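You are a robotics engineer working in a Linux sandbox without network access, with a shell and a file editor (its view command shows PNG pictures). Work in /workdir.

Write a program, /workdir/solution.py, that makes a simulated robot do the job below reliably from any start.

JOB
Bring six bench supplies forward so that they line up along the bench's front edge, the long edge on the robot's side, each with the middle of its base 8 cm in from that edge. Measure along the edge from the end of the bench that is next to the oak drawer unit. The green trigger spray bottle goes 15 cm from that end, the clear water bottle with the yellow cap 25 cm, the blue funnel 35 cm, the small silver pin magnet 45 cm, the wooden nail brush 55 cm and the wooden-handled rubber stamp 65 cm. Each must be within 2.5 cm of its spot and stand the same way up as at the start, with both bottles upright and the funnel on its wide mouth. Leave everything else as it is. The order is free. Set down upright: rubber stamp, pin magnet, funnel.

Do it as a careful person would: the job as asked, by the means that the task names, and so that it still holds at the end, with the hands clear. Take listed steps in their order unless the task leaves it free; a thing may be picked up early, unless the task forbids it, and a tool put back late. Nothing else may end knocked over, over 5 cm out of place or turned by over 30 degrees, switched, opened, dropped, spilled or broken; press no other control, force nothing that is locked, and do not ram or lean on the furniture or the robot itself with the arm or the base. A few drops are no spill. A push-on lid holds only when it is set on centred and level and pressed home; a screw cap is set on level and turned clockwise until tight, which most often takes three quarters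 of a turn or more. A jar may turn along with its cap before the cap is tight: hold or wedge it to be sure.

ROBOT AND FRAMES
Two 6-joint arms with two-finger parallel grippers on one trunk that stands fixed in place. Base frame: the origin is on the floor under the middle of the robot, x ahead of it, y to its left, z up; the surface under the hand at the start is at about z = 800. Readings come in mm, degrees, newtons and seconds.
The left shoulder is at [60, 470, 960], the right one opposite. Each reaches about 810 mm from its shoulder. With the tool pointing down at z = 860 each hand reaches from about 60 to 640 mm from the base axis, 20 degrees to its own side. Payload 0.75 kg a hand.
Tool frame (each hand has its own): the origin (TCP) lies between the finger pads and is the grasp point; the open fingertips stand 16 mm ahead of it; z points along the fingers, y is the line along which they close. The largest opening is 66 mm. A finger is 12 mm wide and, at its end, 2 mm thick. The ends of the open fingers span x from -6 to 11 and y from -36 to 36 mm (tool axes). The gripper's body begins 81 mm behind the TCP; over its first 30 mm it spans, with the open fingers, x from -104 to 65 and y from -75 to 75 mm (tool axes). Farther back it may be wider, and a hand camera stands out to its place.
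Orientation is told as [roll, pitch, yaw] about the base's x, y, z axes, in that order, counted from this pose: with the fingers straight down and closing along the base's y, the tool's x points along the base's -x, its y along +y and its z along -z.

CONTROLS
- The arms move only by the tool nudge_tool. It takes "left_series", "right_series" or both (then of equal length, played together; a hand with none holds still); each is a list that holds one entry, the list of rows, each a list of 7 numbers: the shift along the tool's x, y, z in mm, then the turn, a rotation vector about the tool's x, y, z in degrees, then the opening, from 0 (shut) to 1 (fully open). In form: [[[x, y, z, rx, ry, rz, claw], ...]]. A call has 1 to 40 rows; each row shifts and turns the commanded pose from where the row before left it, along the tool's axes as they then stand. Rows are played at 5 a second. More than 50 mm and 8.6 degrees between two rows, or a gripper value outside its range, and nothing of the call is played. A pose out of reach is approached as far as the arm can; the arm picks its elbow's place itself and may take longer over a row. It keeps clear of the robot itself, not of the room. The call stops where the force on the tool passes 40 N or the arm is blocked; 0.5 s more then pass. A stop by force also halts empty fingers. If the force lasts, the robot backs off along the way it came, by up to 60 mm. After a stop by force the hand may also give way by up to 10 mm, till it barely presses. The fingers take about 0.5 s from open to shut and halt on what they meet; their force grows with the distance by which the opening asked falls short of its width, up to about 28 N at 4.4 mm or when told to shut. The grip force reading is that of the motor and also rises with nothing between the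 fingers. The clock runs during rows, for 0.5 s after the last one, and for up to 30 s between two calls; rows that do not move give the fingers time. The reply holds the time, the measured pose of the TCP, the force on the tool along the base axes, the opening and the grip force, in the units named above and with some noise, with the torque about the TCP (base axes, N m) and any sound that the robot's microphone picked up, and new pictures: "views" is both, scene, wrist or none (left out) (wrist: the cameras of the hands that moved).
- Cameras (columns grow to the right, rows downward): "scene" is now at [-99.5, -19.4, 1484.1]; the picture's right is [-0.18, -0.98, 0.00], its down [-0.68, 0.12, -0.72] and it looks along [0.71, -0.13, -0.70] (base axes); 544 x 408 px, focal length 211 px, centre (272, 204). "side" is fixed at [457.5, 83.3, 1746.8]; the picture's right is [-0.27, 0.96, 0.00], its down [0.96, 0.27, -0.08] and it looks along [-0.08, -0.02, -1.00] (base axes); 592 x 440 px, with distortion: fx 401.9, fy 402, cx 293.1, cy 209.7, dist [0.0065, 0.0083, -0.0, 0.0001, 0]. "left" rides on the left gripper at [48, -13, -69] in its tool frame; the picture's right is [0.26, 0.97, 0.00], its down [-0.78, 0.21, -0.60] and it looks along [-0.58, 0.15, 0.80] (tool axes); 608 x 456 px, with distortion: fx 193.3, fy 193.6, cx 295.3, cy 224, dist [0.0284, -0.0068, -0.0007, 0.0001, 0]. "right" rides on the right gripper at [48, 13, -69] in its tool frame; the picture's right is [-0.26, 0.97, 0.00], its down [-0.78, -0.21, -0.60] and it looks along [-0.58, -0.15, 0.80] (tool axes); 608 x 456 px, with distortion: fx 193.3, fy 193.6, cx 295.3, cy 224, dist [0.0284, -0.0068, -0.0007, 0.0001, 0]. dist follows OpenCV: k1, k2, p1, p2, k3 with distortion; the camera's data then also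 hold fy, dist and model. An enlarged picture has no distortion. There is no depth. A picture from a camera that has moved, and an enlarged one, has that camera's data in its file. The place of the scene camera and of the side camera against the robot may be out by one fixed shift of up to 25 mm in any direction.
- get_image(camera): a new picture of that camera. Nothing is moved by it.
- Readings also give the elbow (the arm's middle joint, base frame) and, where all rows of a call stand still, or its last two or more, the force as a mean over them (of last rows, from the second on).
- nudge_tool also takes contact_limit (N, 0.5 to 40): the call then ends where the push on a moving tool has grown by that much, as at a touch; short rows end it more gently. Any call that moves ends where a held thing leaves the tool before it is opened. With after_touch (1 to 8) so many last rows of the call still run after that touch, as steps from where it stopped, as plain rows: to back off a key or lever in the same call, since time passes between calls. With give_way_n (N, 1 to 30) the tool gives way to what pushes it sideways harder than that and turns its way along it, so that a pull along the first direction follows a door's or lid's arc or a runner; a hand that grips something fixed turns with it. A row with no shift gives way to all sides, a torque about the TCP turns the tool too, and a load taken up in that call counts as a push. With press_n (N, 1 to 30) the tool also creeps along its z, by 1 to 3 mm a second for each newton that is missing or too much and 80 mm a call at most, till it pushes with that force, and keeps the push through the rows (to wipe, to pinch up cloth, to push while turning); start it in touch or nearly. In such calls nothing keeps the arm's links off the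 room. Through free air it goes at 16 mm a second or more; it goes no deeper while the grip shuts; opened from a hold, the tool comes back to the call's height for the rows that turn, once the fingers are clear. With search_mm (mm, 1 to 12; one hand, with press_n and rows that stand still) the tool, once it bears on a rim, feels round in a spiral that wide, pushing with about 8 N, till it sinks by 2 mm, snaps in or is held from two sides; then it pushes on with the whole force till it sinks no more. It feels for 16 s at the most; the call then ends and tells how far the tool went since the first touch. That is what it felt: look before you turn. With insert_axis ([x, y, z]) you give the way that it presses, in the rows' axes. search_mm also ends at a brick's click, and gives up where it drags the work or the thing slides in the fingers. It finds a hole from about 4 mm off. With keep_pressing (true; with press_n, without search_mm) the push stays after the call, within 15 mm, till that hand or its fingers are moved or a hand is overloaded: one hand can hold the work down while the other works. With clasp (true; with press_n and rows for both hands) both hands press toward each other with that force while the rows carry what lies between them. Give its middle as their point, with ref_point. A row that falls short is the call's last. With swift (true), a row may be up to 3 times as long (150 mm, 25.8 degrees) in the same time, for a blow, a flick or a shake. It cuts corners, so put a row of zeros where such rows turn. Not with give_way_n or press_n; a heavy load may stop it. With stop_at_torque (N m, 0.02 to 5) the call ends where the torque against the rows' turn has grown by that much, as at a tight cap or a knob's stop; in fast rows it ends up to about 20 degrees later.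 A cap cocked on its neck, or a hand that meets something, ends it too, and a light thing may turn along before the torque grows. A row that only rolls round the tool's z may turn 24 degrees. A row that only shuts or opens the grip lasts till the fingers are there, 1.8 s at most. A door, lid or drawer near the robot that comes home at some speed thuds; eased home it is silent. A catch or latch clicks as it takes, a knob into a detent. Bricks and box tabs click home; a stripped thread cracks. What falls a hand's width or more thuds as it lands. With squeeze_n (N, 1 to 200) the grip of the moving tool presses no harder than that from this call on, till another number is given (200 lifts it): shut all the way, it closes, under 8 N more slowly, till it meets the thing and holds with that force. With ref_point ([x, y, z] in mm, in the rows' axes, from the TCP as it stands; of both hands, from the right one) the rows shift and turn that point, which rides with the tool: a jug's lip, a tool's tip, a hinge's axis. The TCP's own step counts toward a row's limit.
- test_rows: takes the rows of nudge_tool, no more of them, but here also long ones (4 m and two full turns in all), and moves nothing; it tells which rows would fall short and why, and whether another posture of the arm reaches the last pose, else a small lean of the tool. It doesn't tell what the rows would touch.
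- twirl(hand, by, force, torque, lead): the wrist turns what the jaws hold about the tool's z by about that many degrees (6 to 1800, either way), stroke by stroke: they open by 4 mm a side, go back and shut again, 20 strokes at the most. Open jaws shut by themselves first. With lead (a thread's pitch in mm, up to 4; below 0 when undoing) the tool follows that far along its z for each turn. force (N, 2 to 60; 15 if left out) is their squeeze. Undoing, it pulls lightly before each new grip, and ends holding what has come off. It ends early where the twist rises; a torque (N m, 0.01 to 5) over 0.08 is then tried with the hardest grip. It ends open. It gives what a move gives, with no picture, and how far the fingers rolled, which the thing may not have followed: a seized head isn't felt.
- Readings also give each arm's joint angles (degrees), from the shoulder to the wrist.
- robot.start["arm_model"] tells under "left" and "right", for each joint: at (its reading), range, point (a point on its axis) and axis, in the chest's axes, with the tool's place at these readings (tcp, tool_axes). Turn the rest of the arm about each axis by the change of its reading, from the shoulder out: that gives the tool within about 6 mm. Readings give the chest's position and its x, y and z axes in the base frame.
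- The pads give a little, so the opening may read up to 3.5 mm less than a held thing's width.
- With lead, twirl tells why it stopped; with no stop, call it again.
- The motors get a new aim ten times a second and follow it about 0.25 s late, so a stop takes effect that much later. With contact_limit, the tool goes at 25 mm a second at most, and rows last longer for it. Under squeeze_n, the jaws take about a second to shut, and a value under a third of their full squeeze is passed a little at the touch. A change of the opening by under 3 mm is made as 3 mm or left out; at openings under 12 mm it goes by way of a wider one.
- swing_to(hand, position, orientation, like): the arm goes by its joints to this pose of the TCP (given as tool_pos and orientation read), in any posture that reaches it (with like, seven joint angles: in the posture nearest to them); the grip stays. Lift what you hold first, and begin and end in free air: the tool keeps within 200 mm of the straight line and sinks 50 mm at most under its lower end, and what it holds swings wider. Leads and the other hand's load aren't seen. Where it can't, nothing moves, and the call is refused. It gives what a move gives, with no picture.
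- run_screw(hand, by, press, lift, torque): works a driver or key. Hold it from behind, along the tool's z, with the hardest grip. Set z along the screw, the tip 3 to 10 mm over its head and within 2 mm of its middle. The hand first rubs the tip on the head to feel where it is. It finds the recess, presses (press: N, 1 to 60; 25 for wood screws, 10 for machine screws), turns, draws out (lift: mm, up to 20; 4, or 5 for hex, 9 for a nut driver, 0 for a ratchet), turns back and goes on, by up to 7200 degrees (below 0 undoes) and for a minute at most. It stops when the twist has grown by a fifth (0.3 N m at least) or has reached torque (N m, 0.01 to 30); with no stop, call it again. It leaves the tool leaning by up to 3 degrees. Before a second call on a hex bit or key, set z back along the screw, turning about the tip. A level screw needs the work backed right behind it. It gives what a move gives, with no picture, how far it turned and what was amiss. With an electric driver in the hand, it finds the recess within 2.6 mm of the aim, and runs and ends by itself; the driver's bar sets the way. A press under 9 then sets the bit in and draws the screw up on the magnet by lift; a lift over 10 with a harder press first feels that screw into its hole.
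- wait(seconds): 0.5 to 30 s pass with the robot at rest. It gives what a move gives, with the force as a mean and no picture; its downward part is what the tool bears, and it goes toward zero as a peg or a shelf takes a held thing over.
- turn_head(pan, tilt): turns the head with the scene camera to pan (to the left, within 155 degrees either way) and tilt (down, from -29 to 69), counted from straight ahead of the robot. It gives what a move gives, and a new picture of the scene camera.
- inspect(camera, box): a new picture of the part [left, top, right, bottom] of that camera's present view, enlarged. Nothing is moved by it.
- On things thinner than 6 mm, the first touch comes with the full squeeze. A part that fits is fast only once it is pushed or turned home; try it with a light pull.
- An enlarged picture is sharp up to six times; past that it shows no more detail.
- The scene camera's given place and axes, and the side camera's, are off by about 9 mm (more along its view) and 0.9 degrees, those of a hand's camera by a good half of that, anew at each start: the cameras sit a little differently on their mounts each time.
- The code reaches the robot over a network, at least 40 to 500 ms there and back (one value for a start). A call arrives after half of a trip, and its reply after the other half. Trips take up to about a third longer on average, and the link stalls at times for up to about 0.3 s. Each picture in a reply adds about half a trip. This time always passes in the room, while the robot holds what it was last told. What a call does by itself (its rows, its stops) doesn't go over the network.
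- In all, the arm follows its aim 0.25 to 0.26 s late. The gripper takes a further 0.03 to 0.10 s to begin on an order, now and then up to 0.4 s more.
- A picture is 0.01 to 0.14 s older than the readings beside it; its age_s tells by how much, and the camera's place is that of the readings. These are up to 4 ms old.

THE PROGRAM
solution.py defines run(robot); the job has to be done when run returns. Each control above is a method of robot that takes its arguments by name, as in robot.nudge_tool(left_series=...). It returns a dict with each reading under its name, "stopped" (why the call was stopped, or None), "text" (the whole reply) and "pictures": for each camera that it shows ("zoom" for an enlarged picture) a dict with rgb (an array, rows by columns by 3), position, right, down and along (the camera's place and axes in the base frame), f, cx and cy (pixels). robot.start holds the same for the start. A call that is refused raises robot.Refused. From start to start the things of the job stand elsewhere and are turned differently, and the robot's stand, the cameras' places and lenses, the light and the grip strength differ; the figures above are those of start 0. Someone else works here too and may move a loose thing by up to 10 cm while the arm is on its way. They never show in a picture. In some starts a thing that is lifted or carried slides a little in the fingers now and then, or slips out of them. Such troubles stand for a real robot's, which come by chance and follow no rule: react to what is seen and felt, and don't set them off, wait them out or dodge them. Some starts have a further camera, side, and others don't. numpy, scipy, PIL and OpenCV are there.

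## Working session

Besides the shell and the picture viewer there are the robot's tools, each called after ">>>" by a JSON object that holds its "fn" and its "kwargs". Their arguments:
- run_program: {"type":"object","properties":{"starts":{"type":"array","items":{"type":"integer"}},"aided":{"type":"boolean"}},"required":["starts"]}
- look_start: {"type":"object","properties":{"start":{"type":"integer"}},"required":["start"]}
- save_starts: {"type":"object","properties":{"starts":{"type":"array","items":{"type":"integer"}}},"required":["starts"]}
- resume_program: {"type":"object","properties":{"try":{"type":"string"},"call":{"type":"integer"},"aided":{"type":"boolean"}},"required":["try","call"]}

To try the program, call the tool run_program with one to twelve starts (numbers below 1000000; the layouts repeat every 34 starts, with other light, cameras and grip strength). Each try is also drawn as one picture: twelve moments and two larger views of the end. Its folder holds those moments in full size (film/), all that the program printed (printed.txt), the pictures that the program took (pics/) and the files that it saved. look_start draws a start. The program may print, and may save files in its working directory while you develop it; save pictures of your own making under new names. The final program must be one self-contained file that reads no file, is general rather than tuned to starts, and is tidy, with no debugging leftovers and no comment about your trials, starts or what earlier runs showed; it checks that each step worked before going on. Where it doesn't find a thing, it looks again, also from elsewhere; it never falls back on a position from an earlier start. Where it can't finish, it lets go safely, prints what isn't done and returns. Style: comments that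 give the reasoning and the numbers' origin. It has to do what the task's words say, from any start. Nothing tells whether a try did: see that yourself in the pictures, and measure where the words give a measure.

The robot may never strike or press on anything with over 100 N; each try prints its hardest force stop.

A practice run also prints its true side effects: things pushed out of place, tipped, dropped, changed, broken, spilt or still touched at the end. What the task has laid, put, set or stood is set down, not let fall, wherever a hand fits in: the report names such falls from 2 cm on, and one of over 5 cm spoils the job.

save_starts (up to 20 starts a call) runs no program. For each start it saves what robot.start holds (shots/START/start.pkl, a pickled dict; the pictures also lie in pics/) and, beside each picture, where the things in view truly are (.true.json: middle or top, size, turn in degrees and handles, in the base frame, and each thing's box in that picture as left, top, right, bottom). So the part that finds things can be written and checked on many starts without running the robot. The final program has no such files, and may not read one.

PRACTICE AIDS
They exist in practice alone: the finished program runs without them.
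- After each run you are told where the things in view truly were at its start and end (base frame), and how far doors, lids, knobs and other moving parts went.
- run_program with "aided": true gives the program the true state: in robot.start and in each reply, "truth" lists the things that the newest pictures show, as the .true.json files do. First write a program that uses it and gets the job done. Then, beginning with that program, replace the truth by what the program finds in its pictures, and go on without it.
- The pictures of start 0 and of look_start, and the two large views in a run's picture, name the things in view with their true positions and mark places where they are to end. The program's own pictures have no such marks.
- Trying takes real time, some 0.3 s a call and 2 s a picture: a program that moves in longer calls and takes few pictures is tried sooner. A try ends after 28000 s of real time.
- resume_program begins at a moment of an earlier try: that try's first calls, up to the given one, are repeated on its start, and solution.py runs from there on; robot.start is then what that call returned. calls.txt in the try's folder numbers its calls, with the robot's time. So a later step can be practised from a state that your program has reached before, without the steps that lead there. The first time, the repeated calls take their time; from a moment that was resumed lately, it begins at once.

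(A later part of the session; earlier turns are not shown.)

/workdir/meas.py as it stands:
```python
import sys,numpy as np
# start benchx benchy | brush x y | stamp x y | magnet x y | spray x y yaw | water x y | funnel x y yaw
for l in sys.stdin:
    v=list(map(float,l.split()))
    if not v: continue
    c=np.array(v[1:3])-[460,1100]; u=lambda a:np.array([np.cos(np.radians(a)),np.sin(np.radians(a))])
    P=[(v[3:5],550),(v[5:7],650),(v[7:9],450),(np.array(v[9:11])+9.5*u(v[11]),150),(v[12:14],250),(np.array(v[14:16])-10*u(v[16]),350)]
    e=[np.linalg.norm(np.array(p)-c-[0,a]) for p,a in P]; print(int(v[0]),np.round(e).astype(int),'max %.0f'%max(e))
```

>>> {"fn": "run_program", "kwargs": {"starts": [10210,10211,10212,10215,10216,10217,10218,10219,10220,10221,10222]}}

```text
start 10210: the program ran to its end; ended at 413 s after 257 calls; force stops 0; side effects: none; picture: runs/072_start10210/film.png
truly, at the start (base frame, mm): nail brush middle [406.0, 47.0, 817.0], turned -90.0 degrees; laminate bench middle [760.0, 700.0, 400.0], turned -90.0 degrees; rubber stamp middle [405.0, 325.0, 839.0], turned -90.0 degrees; steel pin magnet middle [620.0, 189.0, 813.0], turned -11.0 degrees; trigger spray bottle middle [509.0, -146.0, 912.0], turned -90.0 degrees; water bottle middle [385.0, -99.0, 906.0], turned -180.0 degrees; funnel middle [600.0, 70.0, 862.0], turned -90.0 degrees; lid middle [385.0, -99.0, 1010.0], turned -180.0 degrees; spray bottle trigger middle [509.0, -115.0, 980.0], turned to -0.0 degrees (shut 0.0, open 20.0); measuring jug middle [700.0, -270.0, 872.0], turned -90.0 degrees
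truly, at the end (base frame, mm): nail brush middle [301.0, 148.0, 817.0], turned 40.0 degrees; laminate bench middle [760.0, 700.0, 400.0], turned -90.0 degrees; rubber stamp middle [302.0, 245.0, 839.0], turned -90.0 degrees; steel pin magnet middle [304.0, 53.0, 813.0], turned -44.0 degrees; trigger spray bottle middle [300.0, -244.0, 912.0], turned -91.0 degrees; water bottle middle [299.0, -153.0, 906.0], turned 180.0 degrees; funnel middle [295.0, -53.0, 862.0], turned -139.0 degrees; spray bottle trigger middle [301.0, -214.0, 980.0], turned to -0.0 degrees (shut 0.0, open 20.0); lid middle [299.0, -153.0, 1010.0], turned 180.0 degrees; big amethyst cluster middle [562.0, 477.0, 829.0], turned -90.0 degrees; pale amethyst middle [609.0, 459.0, 829.0], turned -90.0 degrees; long dark amethyst middle [605.0, 509.0, 824.0], turned -90.0 degrees; alabaster slab middle [609.0, 570.0, 814.0], turned -90.0 degrees; peach stilbite on basalt middle [569.0, 632.0, 820.0], turned -90.0 degrees; grey and purple jasper middle [669.0, 471.0, 822.0], turned -90.0 degrees; white magnesite slab middle [633.0, 575.0, 815.0], turned -90.0 degrees
truly, parts that move: spray bottle trigger turns from 0 (shut) to 20 (open) degrees: -0 at the start, -0 to -0 on the way, -0 at the end
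Setback: the pin magnet is not where it was.

start 10211: the program ran to its end; ended at 452 s after 281 calls; force stops 0; side effects: none; picture: runs/072_start10211/film.png
truly, at the start (base frame, mm): nail brush middle [368.0, 43.0, 817.0], turned -90.0 degrees; laminate bench middle [810.0, 750.0, 400.0], turned -90.0 degrees; rubber stamp middle [462.0, 409.0, 839.0], turned -90.0 degrees; steel pin magnet middle [630.0, 241.0, 813.0], turned -155.0 degrees; trigger spray bottle middle [528.0, -136.0, 912.0], turned -90.0 degrees; water bottle middle [550.0, -10.0, 906.0], turned -90.0 degrees; funnel middle [635.0, 126.0, 862.0], turned 90.0 degrees; spray bottle trigger middle [528.0, -105.0, 980.0], turned to -0.0 degrees (shut 0.0, open 20.0); lid middle [550.0, -10.0, 1010.0], turned -90.0 degrees
truly, at the end (base frame, mm): nail brush middle [351.0, 198.0, 817.0], turned -90.0 degrees; laminate bench middle [810.0, 750.0, 400.0], turned -90.0 degrees; rubber stamp middle [352.0, 296.0, 839.0], turned -91.0 degrees; steel pin magnet middle [351.0, 105.0, 813.0], turned 175.0 degrees; trigger spray bottle middle [354.0, -201.0, 912.0], turned -150.0 degrees; water bottle middle [348.0, -109.0, 906.0], turned -50.0 degrees; funnel middle [346.0, 12.0, 862.0], turned 130.0 degrees; spray bottle trigger middle [380.0, -186.0, 980.0], turned to -0.0 degrees (shut 0.0, open 20.0); lid middle [348.0, -109.0, 1010.0], turned -50.0 degrees; big amethyst cluster middle [612.0, 527.0, 829.0], turned -90.0 degrees; pale amethyst middle [659.0, 509.0, 829.0], turned -90.0 degrees; long dark amethyst middle [655.0, 559.0, 824.0], turned -90.0 degrees
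truly, parts that move: spray bottle trigger turns from 0 (shut) to 20 (open) degrees: -0 at the start, -0 to -0 on the way, -0 at the end
Setback: the right arm did not finish its move (stopped in row 7 (right hand): the held thing left the tool).

start 10212: the program ran to its end; ended at 411 s after 281 calls; force stops 0; side effects: none; picture: runs/072_start10212/film.png
truly, at the start (base frame, mm): nail brush middle [489.0, 215.0, 817.0], turned -90.0 degrees; laminate bench middle [810.0, 800.0, 400.0], turned -90.0 degrees; rubber stamp middle [652.0, 344.0, 839.0], turned -90.0 degrees; steel pin magnet middle [440.0, 254.0, 813.0], turned -24.0 degrees; trigger spray bottle middle [492.0, -54.0, 912.0], turned -90.0 degrees; water bottle middle [504.0, 48.0, 906.0], turned 90.0 degrees; funnel middle [650.0, 170.0, 862.0], turned -90.0 degrees; spray bottle trigger middle [492.0, -23.0, 980.0], turned to -0.0 degrees (shut 0.0, open 20.0); lid middle [504.0, 48.0, 1010.0], turned 90.0 degrees; measuring jug middle [750.0, -170.0, 872.0], turned -90.0 degrees
truly, at the end (base frame, mm): nail brush middle [350.0, 250.0, 817.0], turned -130.0 degrees; laminate bench middle [810.0, 800.0, 400.0], turned -90.0 degrees; rubber stamp middle [354.0, 348.0, 839.0], turned -90.0 degrees; steel pin magnet middle [349.0, 151.0, 813.0], turned -23.0 degrees; trigger spray bottle middle [363.0, -150.0, 912.0], turned -159.0 degrees; water bottle middle [346.0, -50.0, 906.0], turned 80.0 degrees; funnel middle [346.0, 46.0, 862.0], turned -139.0 degrees; spray bottle trigger middle [392.0, -139.0, 980.0], turned to -0.0 degrees (shut 0.0, open 20.0); big amethyst cluster middle [612.0, 577.0, 829.0], turned -90.0 degrees; pale amethyst middle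 [659.0, 559.0, 829.0], turned -90.0 degrees; lid middle [346.0, -50.0, 1010.0], turned 80.0 degrees
truly, parts that move: spray bottle trigger turns from 0 (shut) to 20 (open) degrees: -0 at the start, -0 to -0 on the way, -0 at the end

start 10215: the program ran to its end; ended at 436 s after 244 calls; force stops 0; side effects: none; picture: runs/072_start10215/film.png
truly, at the start (base frame, mm): nail brush middle [477.0, 128.0, 817.0], turned -90.0 degrees; laminate bench middle [860.0, 750.0, 400.0], turned -90.0 degrees; rubber stamp middle [540.0, 287.0, 839.0], turned -90.0 degrees; steel pin magnet middle [530.0, 175.0, 813.0], turned 42.0 degrees; trigger spray bottle middle [505.0, -181.0, 912.0], turned -90.0 degrees; water bottle middle [600.0, -10.0, 906.0], turned -90.0 degrees; funnel middle [700.0, 120.0, 862.0], turned -90.0 degrees; spray bottle trigger middle [505.0, -150.0, 980.0], turned to -0.0 degrees (shut 0.0, open 20.0); lid middle [600.0, -10.0, 1010.0], turned -90.0 degrees
truly, at the end (base frame, mm): nail brush middle [401.0, 200.0, 817.0], turned -121.0 degrees; laminate bench middle [860.0, 750.0, 400.0], turned -90.0 degrees; rubber stamp middle [404.0, 297.0, 839.0], turned -90.0 degrees; steel pin magnet middle [400.0, 105.0, 813.0], turned 32.0 degrees; trigger spray bottle middle [402.0, -203.0, 912.0], turned -131.0 degrees; water bottle middle [397.0, -101.0, 906.0], turned -81.0 degrees; funnel middle [391.0, 3.0, 862.0], turned -160.0 degrees; spray bottle trigger middle [422.0, -179.0, 980.0], turned to -0.0 degrees (shut 0.0, open 20.0); lid middle [397.0, -101.0, 1010.0], turned -81.0 degrees; big amethyst cluster middle [662.0, 527.0, 829.0], turned -90.0 degrees
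truly, parts that move: spray bottle trigger turns from 0 (shut) to 20 (open) degrees: -0 at the start, -0 to -0 on the way, -0 at the end

start 10216: the program ran to its end; ended at 635 s after 322 calls; force stops 1, the hardest at 40 N; side effects: none; picture: runs/072_start10216/film.png
truly, at the start (base frame, mm): nail brush middle [458.0, -42.0, 817.0], turned -90.0 degrees; laminate bench middle [810.0, 750.0, 400.0], turned -90.0 degrees; rubber stamp middle [468.0, 169.0, 839.0], turned -90.0 degrees; steel pin magnet middle [619.0, 243.0, 813.0], turned 104.0 degrees; trigger spray bottle middle [566.0, -227.0, 912.0], turned -90.0 degrees; water bottle middle [550.0, -10.0, 906.0], turned -90.0 degrees; funnel middle [650.0, 120.0, 862.0], turned -90.0 degrees; lid middle [550.0, -10.0, 1010.0], turned -90.0 degrees; spray bottle trigger middle [566.0, -196.0, 980.0], turned to -0.0 degrees (shut 0.0, open 20.0)
truly, at the end (base frame, mm): nail brush middle [353.0, 199.0, 817.0], turned -136.0 degrees; laminate bench middle [810.0, 750.0, 400.0], turned -90.0 degrees; rubber stamp middle [355.0, 296.0, 839.0], turned -90.0 degrees; steel pin magnet middle [351.0, 99.0, 813.0], turned 114.0 degrees; trigger spray bottle middle [357.0, -200.0, 912.0], turned -140.0 degrees; water bottle middle [353.0, -99.0, 906.0], turned -60.0 degrees; funnel middle [355.0, -2.0, 862.0], turned -37.0 degrees; spray bottle trigger middle [381.0, -180.0, 980.0], turned to -0.0 degrees (shut 0.0, open 20.0); lid middle [353.0, -99.0, 1010.0], turned -60.0 degrees; big amethyst cluster middle [612.0, 527.0, 829.0], turned -90.0 degrees; pale amethyst middle [659.0, 509.0, 829.0], turned -90.0 degrees; long dark amethyst middle [655.0, 559.0, 824.0],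 turned -90.0 degrees; bismuth crystal middle [622.0, 606.0, 816.0], turned -90.0 degrees
truly, parts that move: spray bottle trigger turns from 0 (shut) to 20 (open) degrees: -0 at the start, -0 to -0 on the way, -0 at the end
Setback: the right arm did not finish its move (stopped in row 7 (right hand): the held thing left the tool).

start 10217: the program ran to its end; ended at 375 s after 255 calls; force stops 0; side effects: none; picture: runs/072_start10217/film.png
truly, at the start (base frame, mm): nail brush middle [415.0, 89.0, 817.0], turned -90.0 degrees; laminate bench middle [810.0, 800.0, 400.0], turned -90.0 degrees; rubber stamp middle [603.0, 379.0, 839.0], turned -90.0 degrees; steel pin magnet middle [518.0, 144.0, 813.0], turned 27.0 degrees; trigger spray bottle middle [447.0, -124.0, 912.0], turned -90.0 degrees; water bottle middle [619.0, 10.0, 906.0], turned 90.0 degrees; funnel middle [650.0, 170.0, 862.0], turned -90.0 degrees; spray bottle trigger middle [447.0, -93.0, 980.0], turned to -0.0 degrees (shut 0.0, open 20.0); lid middle [619.0, 10.0, 1010.0], turned 90.0 degrees; measuring jug middle [750.0, -170.0, 872.0], turned -90.0 degrees
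truly, at the end (base frame, mm): nail brush middle [350.0, 251.0, 817.0], turned -89.0 degrees; laminate bench middle [810.0, 800.0, 400.0], turned -90.0 degrees; rubber stamp middle [353.0, 351.0, 839.0], turned -100.0 degrees; steel pin magnet middle [352.0, 154.0, 813.0], turned 6.0 degrees; trigger spray bottle middle [346.0, -149.0, 912.0], turned -50.0 degrees; water bottle middle [348.0, -56.0, 906.0], turned 20.0 degrees; funnel middle [359.0, 47.0, 862.0], turned -44.0 degrees; spray bottle trigger middle [327.0, -125.0, 980.0], turned to -0.0 degrees (shut 0.0, open 20.0); big amethyst cluster middle [612.0, 577.0, 829.0], turned -90.0 degrees; lid middle [348.0, -56.0, 1010.0], turned 20.0 degrees; pale amethyst middle [659.0, 559.0, 829.0], turned -90.0 degrees; long dark amethyst middle [655.0, 609.0, 824.0], turned -90.0 degrees; small bismuth bar middle [603.0, 649.0, 812.0], turned -90.0 degrees
truly, parts that move: spray bottle trigger turns from 0 (shut) to 20 (open) degrees: -0 at the start, -0 to -0 on the way, -0 at the end

start 10218: the program ran to its end; ended at 505 s after 301 calls; force stops 0; side effects: none; picture: runs/072_start10218/film.png
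truly, at the start (base frame, mm): nail brush middle [414.0, 105.0, 817.0], turned -90.0 degrees; laminate bench middle [860.0, 800.0, 400.0], turned -90.0 degrees; rubber stamp middle [594.0, 357.0, 839.0], turned -90.0 degrees; steel pin magnet middle [527.0, 301.0, 813.0], turned -119.0 degrees; trigger spray bottle middle [498.0, -129.0, 912.0], turned -90.0 degrees; water bottle middle [600.0, 40.0, 906.0], turned -90.0 degrees; funnel middle [700.0, 170.0, 862.0], turned -90.0 degrees; spray bottle trigger middle [498.0, -98.0, 980.0], turned to -0.0 degrees (shut 0.0, open 20.0); lid middle [600.0, 40.0, 1010.0], turned -90.0 degrees
truly, at the end (base frame, mm): nail brush middle [403.0, 248.0, 817.0], turned -91.0 degrees; laminate bench middle [860.0, 800.0, 400.0], turned -90.0 degrees; rubber stamp middle [404.0, 352.0, 839.0], turned -90.0 degrees; steel pin magnet middle [401.0, 149.0, 813.0], turned -119.0 degrees; trigger spray bottle middle [399.0, -149.0, 912.0], turned -91.0 degrees; water bottle middle [404.0, -51.0, 906.0], turned -140.0 degrees; funnel middle [411.0, 49.0, 862.0], turned -40.0 degrees; spray bottle trigger middle [399.0, -119.0, 980.0], turned to -0.0 degrees (shut 0.0, open 20.0); lid middle [404.0, -51.0, 1010.0], turned -140.0 degrees; big amethyst cluster middle [662.0, 577.0, 829.0], turned -90.0 degrees
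truly, parts that move: spray bottle trigger turns from 0 (shut) to 20 (open) degrees: -0 at the start, -0 to -0 on the way, -0 at the end

start 10219: the program ran to its end; ended at 405 s after 249 calls; force stops 0; side effects: none; picture: runs/072_start10219/film.png
truly, at the start (base frame, mm): nail brush middle [357.0, 107.0, 817.0], turned -90.0 degrees; laminate bench middle [810.0, 750.0, 400.0], turned -90.0 degrees; rubber stamp middle [433.0, 369.0, 839.0], turned -90.0 degrees; steel pin magnet middle [652.0, 120.0, 813.0], turned -98.0 degrees; trigger spray bottle middle [474.0, -88.0, 912.0], turned -90.0 degrees; water bottle middle [550.0, -10.0, 906.0], turned -90.0 degrees; funnel middle [641.0, 241.0, 862.0], turned -180.0 degrees; spray bottle trigger middle [474.0, -57.0, 980.0], turned to -0.0 degrees (shut 0.0, open 20.0); lid middle [550.0, -10.0, 1010.0], turned -90.0 degrees; big amethyst cluster middle [612.0, 527.0, 829.0], turned -90.0 degrees
truly, at the end (base frame, mm): nail brush middle [353.0, 196.0, 817.0], turned -89.0 degrees; laminate bench middle [810.0, 750.0, 400.0], turned -90.0 degrees; rubber stamp middle [352.0, 297.0, 839.0], turned -90.0 degrees; steel pin magnet middle [350.0, 102.0, 813.0], turned -38.0 degrees; trigger spray bottle middle [351.0, -194.0, 912.0], turned -91.0 degrees; water bottle middle [352.0, -104.0, 906.0], turned -130.0 degrees; funnel middle [342.0, 5.0, 862.0], turned 179.0 degrees; spray bottle trigger middle [351.0, -163.0, 980.0], turned to -0.0 degrees (shut 0.0, open 20.0); lid middle [352.0, -104.0, 1010.0], turned -130.0 degrees; big amethyst cluster middle [612.0, 527.0, 829.0], turned -90.0 degrees; pale amethyst middle [659.0, 509.0, 829.0], turned -90.0 degrees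; small bismuth bar middle [603.0, 599.0, 812.0], turned -90.0 degrees; long dark amethyst middle [655.0, 559.0, 824.0], turned -90.0 degrees
truly, parts that move: spray bottle trigger turns from 0 (shut) to 20 (open) degrees: -0 at the start, -0 to -0 on the way, -0 at the end

start 10220: the program ran to its end; ended at 419 s after 247 calls; force stops 0; side effects: none; picture: runs/072_start10220/film.png
truly, at the start (base frame, mm): nail brush middle [534.0, 247.0, 817.0], turned -90.0 degrees; laminate bench middle [810.0, 800.0, 400.0], turned -90.0 degrees; rubber stamp middle [492.0, 400.0, 839.0], turned -90.0 degrees; steel pin magnet middle [584.0, 387.0, 813.0], turned -39.0 degrees; trigger spray bottle middle [488.0, -74.0, 912.0], turned -90.0 degrees; water bottle middle [550.0, 40.0, 906.0], turned -90.0 degrees; funnel middle [638.0, 195.0, 862.0], turned 0.0 degrees; spray bottle trigger middle [488.0, -43.0, 980.0], turned to -0.0 degrees (shut 0.0, open 20.0); lid middle [550.0, 40.0, 1010.0], turned -90.0 degrees; big amethyst cluster middle [612.0, 577.0, 829.0], turned -90.0 degrees; pale amethyst middle [659.0, 559.0, 829.0], turned -90.0 degrees
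truly, at the end (base frame, mm): nail brush middle [350.0, 248.0, 817.0], turned -120.0 degrees; laminate bench middle [810.0, 800.0, 400.0], turned -90.0 degrees; rubber stamp middle [353.0, 348.0, 839.0], turned -90.0 degrees; steel pin magnet middle [349.0, 151.0, 813.0], turned -40.0 degrees; trigger spray bottle middle [360.0, -154.0, 912.0], turned -151.0 degrees; water bottle middle [349.0, -58.0, 906.0], turned -80.0 degrees; funnel middle [362.0, 53.0, 862.0], turned 0.0 degrees; spray bottle trigger middle [387.0, -139.0, 980.0], turned to -0.0 degrees (shut 0.0, open 20.0); lid middle [349.0, -58.0, 1010.0], turned -80.0 degrees; big amethyst cluster middle [612.0, 577.0, 829.0], turned -90.0 degrees; pale amethyst middle [659.0, 559.0, 829.0], turned -90.0 degrees
truly, parts that move: spray bottle trigger turns from 0 (shut) to 20 (open) degrees: -0 at the start, -0 to -0 on the way, -0 at the end

start 10221: the program ran to its end; ended at 387 s after 293 calls; force stops 0; side effects: none; picture: runs/072_start10221/film.png
truly, at the start (base frame, mm): nail brush middle [455.0, 158.0, 817.0], turned -90.0 degrees; laminate bench middle [860.0, 800.0, 400.0], turned -90.0 degrees; rubber stamp middle [541.0, 350.0, 839.0], turned -90.0 degrees; steel pin magnet middle [501.0, 234.0, 813.0], turned 133.0 degrees; trigger spray bottle middle [568.0, -130.0, 912.0], turned -90.0 degrees; water bottle middle [617.0, 35.0, 906.0], turned 1.0 degrees; funnel middle [700.0, 170.0, 862.0], turned -90.0 degrees; spray bottle trigger middle [568.0, -99.0, 980.0], turned to -0.0 degrees (shut 0.0, open 20.0); lid middle [617.0, 35.0, 1010.0], turned 1.0 degrees
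truly, at the end (base frame, mm): nail brush middle [403.0, 249.0, 817.0], turned -90.0 degrees; laminate bench middle [860.0, 800.0, 400.0], turned -90.0 degrees; rubber stamp middle [403.0, 349.0, 839.0], turned -90.0 degrees; steel pin magnet middle [404.0, 152.0, 813.0], turned 153.0 degrees; trigger spray bottle middle [412.0, -155.0, 912.0], turned -169.0 degrees; water bottle middle [410.0, -54.0, 906.0], turned -60.0 degrees; funnel middle [408.0, 50.0, 862.0], turned -40.0 degrees; spray bottle trigger middle [442.0, -150.0, 980.0], turned to -0.0 degrees (shut 0.0, open 20.0); lid middle [410.0, -54.0, 1010.0], turned -60.0 degrees; big amethyst cluster middle [662.0, 577.0, 829.0], turned -90.0 degrees; pale amethyst middle [709.0, 559.0, 829.0], turned -90.0 degrees
truly, parts that move: spray bottle trigger turns from 0 (shut) to 20 (open) degrees: -0 at the start, -0 to -0 on the way, -0 at the end

start 10222: the program ran to its end; ended at 396 s after 309 calls; force stops 0; side effects: none; picture: runs/072_start10222/film.png
truly, at the start (base frame, mm): nail brush middle [546.0, 53.0, 817.0], turned -90.0 degrees; laminate bench middle [810.0, 700.0, 400.0], turned -90.0 degrees; rubber stamp middle [520.0, 314.0, 839.0], turned -90.0 degrees; steel pin magnet middle [444.0, 46.0, 813.0], turned -125.0 degrees; trigger spray bottle middle [465.0, -113.0, 912.0], turned -90.0 degrees; water bottle middle [550.0, -60.0, 906.0], turned -90.0 degrees; funnel middle [650.0, 70.0, 862.0], turned -90.0 degrees; spray bottle trigger middle [465.0, -82.0, 980.0], turned to -0.0 degrees (shut 0.0, open 20.0); lid middle [550.0, -60.0, 1010.0], turned -90.0 degrees; big amethyst cluster middle [612.0, 477.0, 829.0], turned -90.0 degrees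; pale amethyst middle [659.0, 459.0, 829.0], turned -90.0 degrees; small dark amethyst middle [683.0, 451.0, 818.0], turned -90.0 degrees
truly, at the end (base frame, mm): nail brush middle [354.0, 145.0, 817.0], turned -4.0 degrees; laminate bench middle [810.0, 700.0, 400.0], turned -90.0 degrees; rubber stamp middle [355.0, 246.0, 839.0], turned -89.0 degrees; steel pin magnet middle [352.0, 50.0, 813.0], turned -125.0 degrees; trigger spray bottle middle [354.0, -251.0, 912.0], turned -131.0 degrees; water bottle middle [346.0, -151.0, 906.0], turned -151.0 degrees; funnel middle [344.0, -53.0, 862.0], turned -134.0 degrees; spray bottle trigger middle [374.0, -228.0, 980.0], turned to -0.0 degrees (shut 0.0, open 20.0); lid middle [346.0, -151.0, 1010.0], turned -151.0 degrees; big amethyst cluster middle [612.0, 477.0, 829.0], turned -90.0 degrees; pale amethyst middle [659.0, 459.0, 829.0], turned -90.0 degrees; small bismuth bar middle [603.0, 549.0, 812.0], turned -90.0 degrees; long dark amethyst middle [655.0, 509.0, 824.0], turned -90.0 degrees; bismuth crystal middle [622.0, 556.0, 816.0], turned -90.0 degrees; green bismuth note middle [624.0, 570.0, 808.0], its own corners [[601.0, 593.0, 809.0], [596.0, 551.0, 808.0], [648.0, 543.0, 808.0], [646.0, 598.0, 808.0]], 100% lying open; small dark amethyst middle [683.0, 451.0, 818.0], turned -90.0 degrees
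truly, parts that move: spray bottle trigger turns from 0 (shut) to 20 (open) degrees: -0 at the start, -0 to -0 on the way, -0 at the end
```

```bash
cd /workdir && python3 meas.py <<'E'
10210 760 700 301 148 302 245 304 53 300 -244 -91 299 -153 295 -53 -139
10211 810 750 351 198 352 296 351 105 354 -201 -150 348 -109 346 12 130
10212 810 800 350 250 354 348 349 151 363 -150 -159 346 -50 346 46 -139
10215 860 750 401 200 404 297 400 105 402 -203 -131 397 -101 391 3 -160
10216 810 750 353 199 355 296 351 99 357 -200 -140 353 -99 355 -2 -37
10217 810 800 350 251 353 351 352 154 346 -149 -50 348 -56 359 47 -44
10218 860 800 403 248 404 352 401 149 399 -149 -91 404 -51 411 49 -40
10219 810 750 353 196 352 297 350 102 351 -194 -91 352 -104 342 5 179
10220 810 800 350 248 353 348 349 151 360 -154 -151 349 -58 362 53 0
10221 860 800 403 249 403 349 404 152 412 -155 -169 410 -54 408 50 -40
10222 810 700 354 145 355 246 352 50 354 -251 -131 346 -151 344 -53 -134
E
ls runs/072_start10216; cat runs/072_start10216/printed.txt; grep -n -i -E "stop|left the" runs/072_start10216/calls.txt | cut -c1-260 | head -40; echo; grep -n -i -E "stop|left the" runs/072_start10211/calls.txt | cut -c1-260 | head
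```

```text
10210 [2 5 5 4 3 4] max 5
10211 [2 4 5 7 9 5] max 9
10212 [0 4 1 5 4 4] max 5
10215 [ 1  5  5 11  3  6] max 11
10216 [3 6 1 6 3 5] max 6
10217 [1 3 4 7 6 4] max 7
10218 [4 4 1 9 4 6] max 9
10219 [5 4 2 4 4 5] max 5
10220 [2 4 1 9 8 4] max 9
10221 [ 3  3  4  7 11  6] max 11
10222 [6 6 2 8 4 4] max 8
calls.txt
film
film.png
pics
printed.txt
solution.py
Setback: the right arm did not finish its move (stopped in row 7 (right hand): the held thing left the tool).
```

View /workdir/runs/072_start10216/film.png

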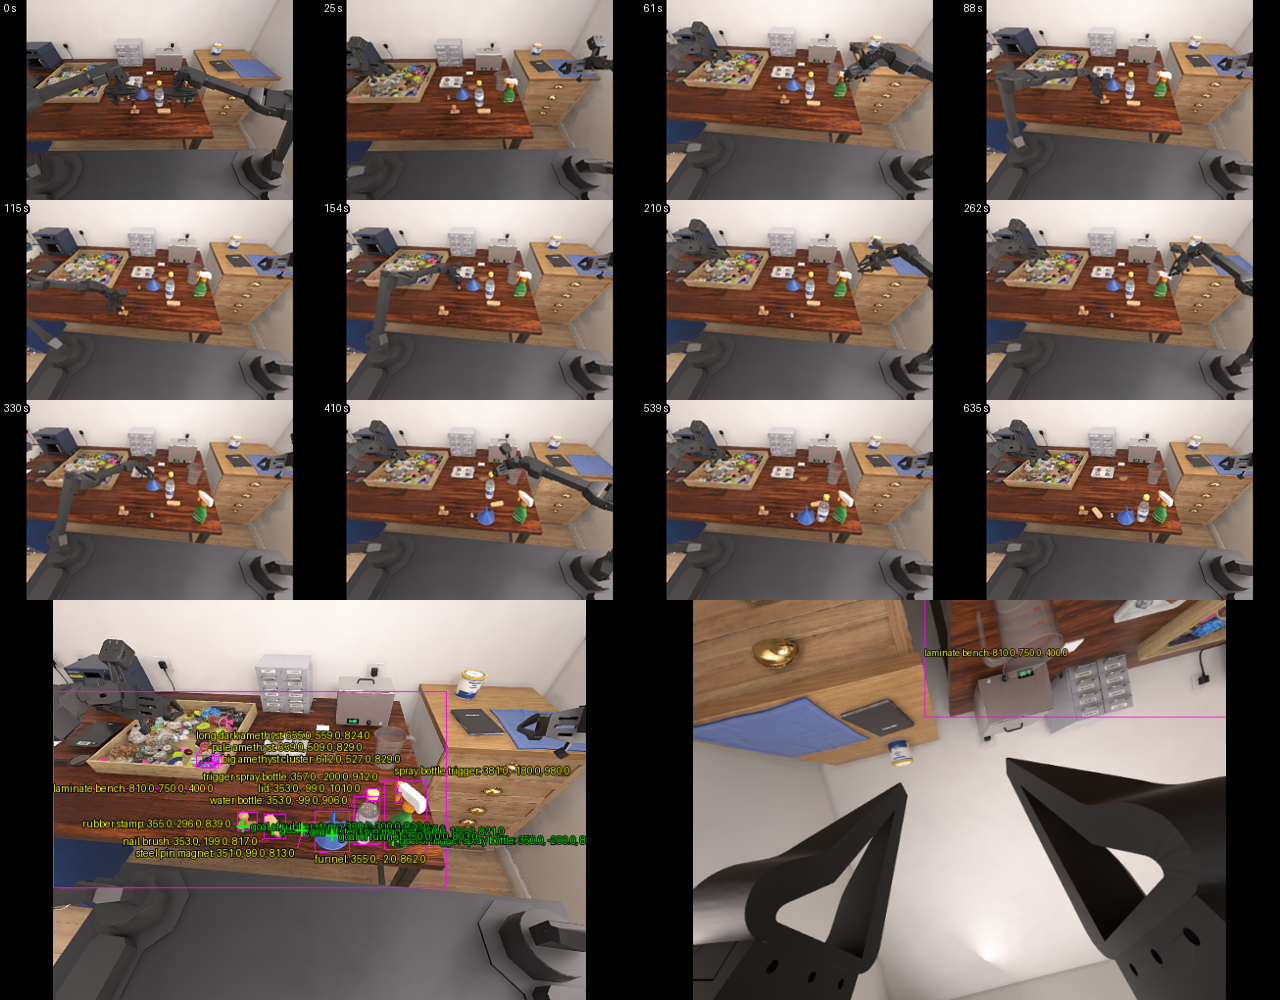

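View /workdir/runs/072_start10211/film.png

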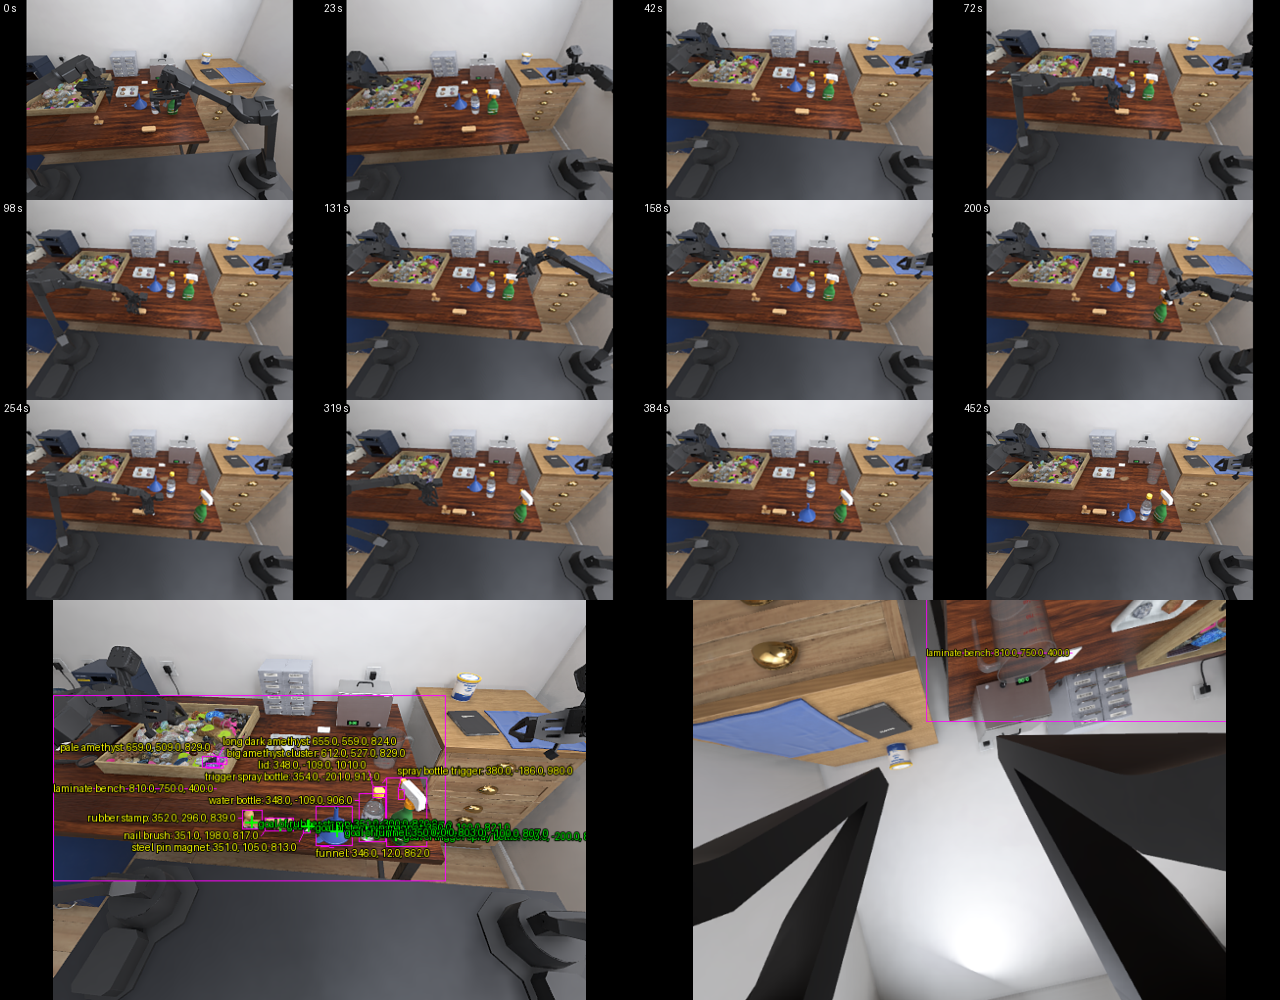

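```bash
cd /workdir && cut -c1-200 runs/072_start10216/calls.txt | sed -n 1,330p | awk 'NR>=95' | cut -c1-150; ls runs/072_start10216/pics | wc -l; ls runs/072_start10216/film
```

```text
95 194.6 s nudge_tool
96 195.0 s inspect
97 195.6 s inspect
98 196.2 s inspect
99 196.7 s inspect
100 197.3 s inspect
101 197.8 s inspect
102 202.9 s swing_to
103 204.6 s nudge_tool
104 209.5 s nudge_tool
105 209.9 s inspect
106 210.4 s inspect
107 212.6 s nudge_tool
108 213.7 s nudge_tool
109 216.9 s nudge_tool
110 218.1 s nudge_tool
111 220.0 s nudge_tool
112 221.5 s nudge_tool
113 224.0 s nudge_tool
114 225.1 s nudge_tool
115 227.2 s nudge_tool
116 229.9 s nudge_tool
117 232.2 s nudge_tool
118 235.7 s nudge_tool
119 240.9 s nudge_tool
120 241.3 s inspect
121 241.8 s inspect
122 242.3 s inspect
123 242.9 s inspect
124 243.4 s inspect
125 243.9 s inspect
126 249.0 s swing_to
127 250.5 s nudge_tool
128 255.0 s nudge_tool
129 255.4 s inspect
130 255.9 s inspect
131 258.0 s nudge_tool
132 259.0 s nudge_tool
133 262.1 s nudge_tool
134 263.3 s nudge_tool
135 266.1 s nudge_tool
136 267.2 s nudge_tool
137 269.4 s nudge_tool
138 271.9 s nudge_tool
139 273.0 s nudge_tool
140 273.9 s inspect
141 274.5 s inspect
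142 280.6 s nudge_tool
143 282.0 s nudge_tool
144 283.1 s nudge_tool
145 285.0 s nudge_tool
146 287.5 s nudge_tool
147 289.8 s nudge_tool
148 291.5 s nudge_tool
149 293.9 s nudge_tool
150 295.0 s nudge_tool
151 296.7 s nudge_tool
152 300.0 s nudge_tool
153 303.7 s nudge_tool
154 304.1 s inspect
155 304.6 s inspect
156 305.1 s inspect
157 305.7 s inspect
158 306.3 s inspect
159 306.8 s inspect
160 313.0 s swing_to
161 314.5 s nudge_tool
162 318.4 s nudge_tool
163 318.8 s inspect
164 319.3 s inspect
165 322.6 s nudge_tool
166 324.6 s nudge_tool
167 325.6 s nudge_tool
168 327.4 s nudge_tool
169 330.3 s nudge_tool
170 331.8 s nudge_tool
171 333.3 s nudge_tool
172 334.3 s nudge_tool
173 337.1 s nudge_tool
174 338.8 s nudge_tool
175 340.3 s nudge_tool
176 341.8 s nudge_tool
177 342.9 s nudge_tool
178 345.4 s nudge_tool
179 347.4 s nudge_tool
180 348.4 s nudge_tool
181 349.1 s inspect
182 349.6 s inspect
183 358.8 s nudge_tool
184 363.1 s nudge_tool
185 364.7 s nudge_tool
186 366.1 s nudge_tool
187 367.2 s nudge_tool
188 369.0 s nudge_tool
189 370.9 s nudge_tool
190 373.2 s nudge_tool
191 375.7 s nudge_tool
192 379.1 s nudge_tool
193 385.5 s nudge_tool
194 385.9 s inspect
195 386.4 s inspect
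196 386.9 s inspect
197 387.4 s inspect
198 387.9 s inspect
199 388.5 s inspect
200 402.5 s swing_to
201 405.0 s nudge_tool
202 409.5 s nudge_tool
203 409.9 s inspect
204 410.5 s inspect
205 412.6 s nudge_tool
206 413.6 s nudge_tool
207 416.8 s nudge_tool
208 418.3 s nudge_tool
209 419.3 s nudge_tool
210 421.0 s nudge_tool
211 423.5 s nudge_tool
212 425.1 s nudge_tool
213 426.8 s nudge_tool
214 428.2 s nudge_tool
215 429.7 s nudge_tool
216 431.2 s nudge_tool
217 432.3 s nudge_tool
218 434.0 s nudge_tool
219 435.9 s nudge_tool
220 438.4 s nudge_tool
221 439.5 s nudge_tool
222 440.1 s inspect
223 440.7 s inspect
224 444.4 s nudge_tool
225 445.4 s nudge_tool
226 447.4 s nudge_tool
227 449.8 s nudge_tool
228 452.1 s nudge_tool
229 453.7 s nudge_tool
230 456.1 s nudge_tool
231 457.2 s nudge_tool
232 458.9 s nudge_tool
233 462.5 s nudge_tool
234 467.7 s nudge_tool
235 468.1 s inspect
236 468.6 s inspect
237 469.1 s inspect
238 469.7 s inspect
239 470.2 s inspect
240 470.9 s inspect
241 476.9 s swing_to
242 479.5 s nudge_tool
243 483.8 s nudge_tool
244 484.3 s inspect
245 484.8 s inspect
246 486.9 s nudge_tool
247 487.9 s nudge_tool
248 491.1 s nudge_tool
249 492.2 s nudge_tool
250 495.0 s nudge_tool
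251 496.1 s nudge_tool
252 498.1 s nudge_tool
253 500.6 s nudge_tool
254 501.6 s nudge_tool
255 502.4 s inspect
256 503.0 s inspect
257 511.4 s nudge_tool
258 512.5 s nudge_tool
259 514.4 s nudge_tool
260 517.0 s nudge_tool
261 519.3 s nudge_tool
262 521.6 s nudge_tool
263 523.1 s nudge_tool
264 525.6 s nudge_tool
265 526.7 s nudge_tool
266 528.4 s nudge_tool
267 531.9 s nudge_tool
268 537.3 s nudge_tool
269 537.6 s inspect
270 538.1 s inspect
271 538.7 s inspect
272 539.3 s inspect
273 539.8 s inspect
274 540.3 s inspect
275 542.9 s swing_to
276 544.3 s nudge_tool
277 549.0 s nudge_tool
278 549.4 s inspect
279 549.9 s inspect
280 554.2 s nudge_tool
281 556.1 s nudge_tool
282 557.2 s nudge_tool
283 560.4 s nudge_tool
284 561.5 s nudge_tool
285 563.3 s nudge_tool
286 564.7 s nudge_tool
287 567.2 s nudge_tool
288 568.8 s nudge_tool
289 570.3 s nudge_tool
290 571.9 s nudge_tool
291 573.4 s nudge_tool
292 574.9 s nudge_tool
293 576.0 s nudge_tool
294 577.9 s nudge_tool
295 580.1 s nudge_tool
296 584.6 s nudge_tool
297 585.7 s nudge_tool
298 586.4 s inspect
299 586.9 s inspect
300 596.0 s nudge_tool
301 597.2 s nudge_tool
302 598.6 s nudge_tool
303 599.7 s nudge_tool
304 602.5 s nudge_tool
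305 604.1 s nudge_tool
306 605.1 s nudge_tool
307 606.9 s nudge_tool
308 608.4 s nudge_tool
309 609.9 s nudge_tool
310 611.4 s nudge_tool
311 612.9 s nudge_tool
312 614.8 s nudge_tool
313 617.1 s nudge_tool
314 619.7 s nudge_tool
315 623.9 s nudge_tool
316 631.6 s nudge_tool
317 632.1 s inspect
318 632.6 s inspect
319 633.2 s inspect
320 633.7 s inspect
321 634.2 s inspect
322 634.7 s inspect
278
00_0s.png
01_25s.png
02_61s.png
03_88s.png
04_115s.png
05_154s.png
06_210s.png
07_262s.png
08_330s.png
09_410s.png
10_539s.png
11_635s.png
```

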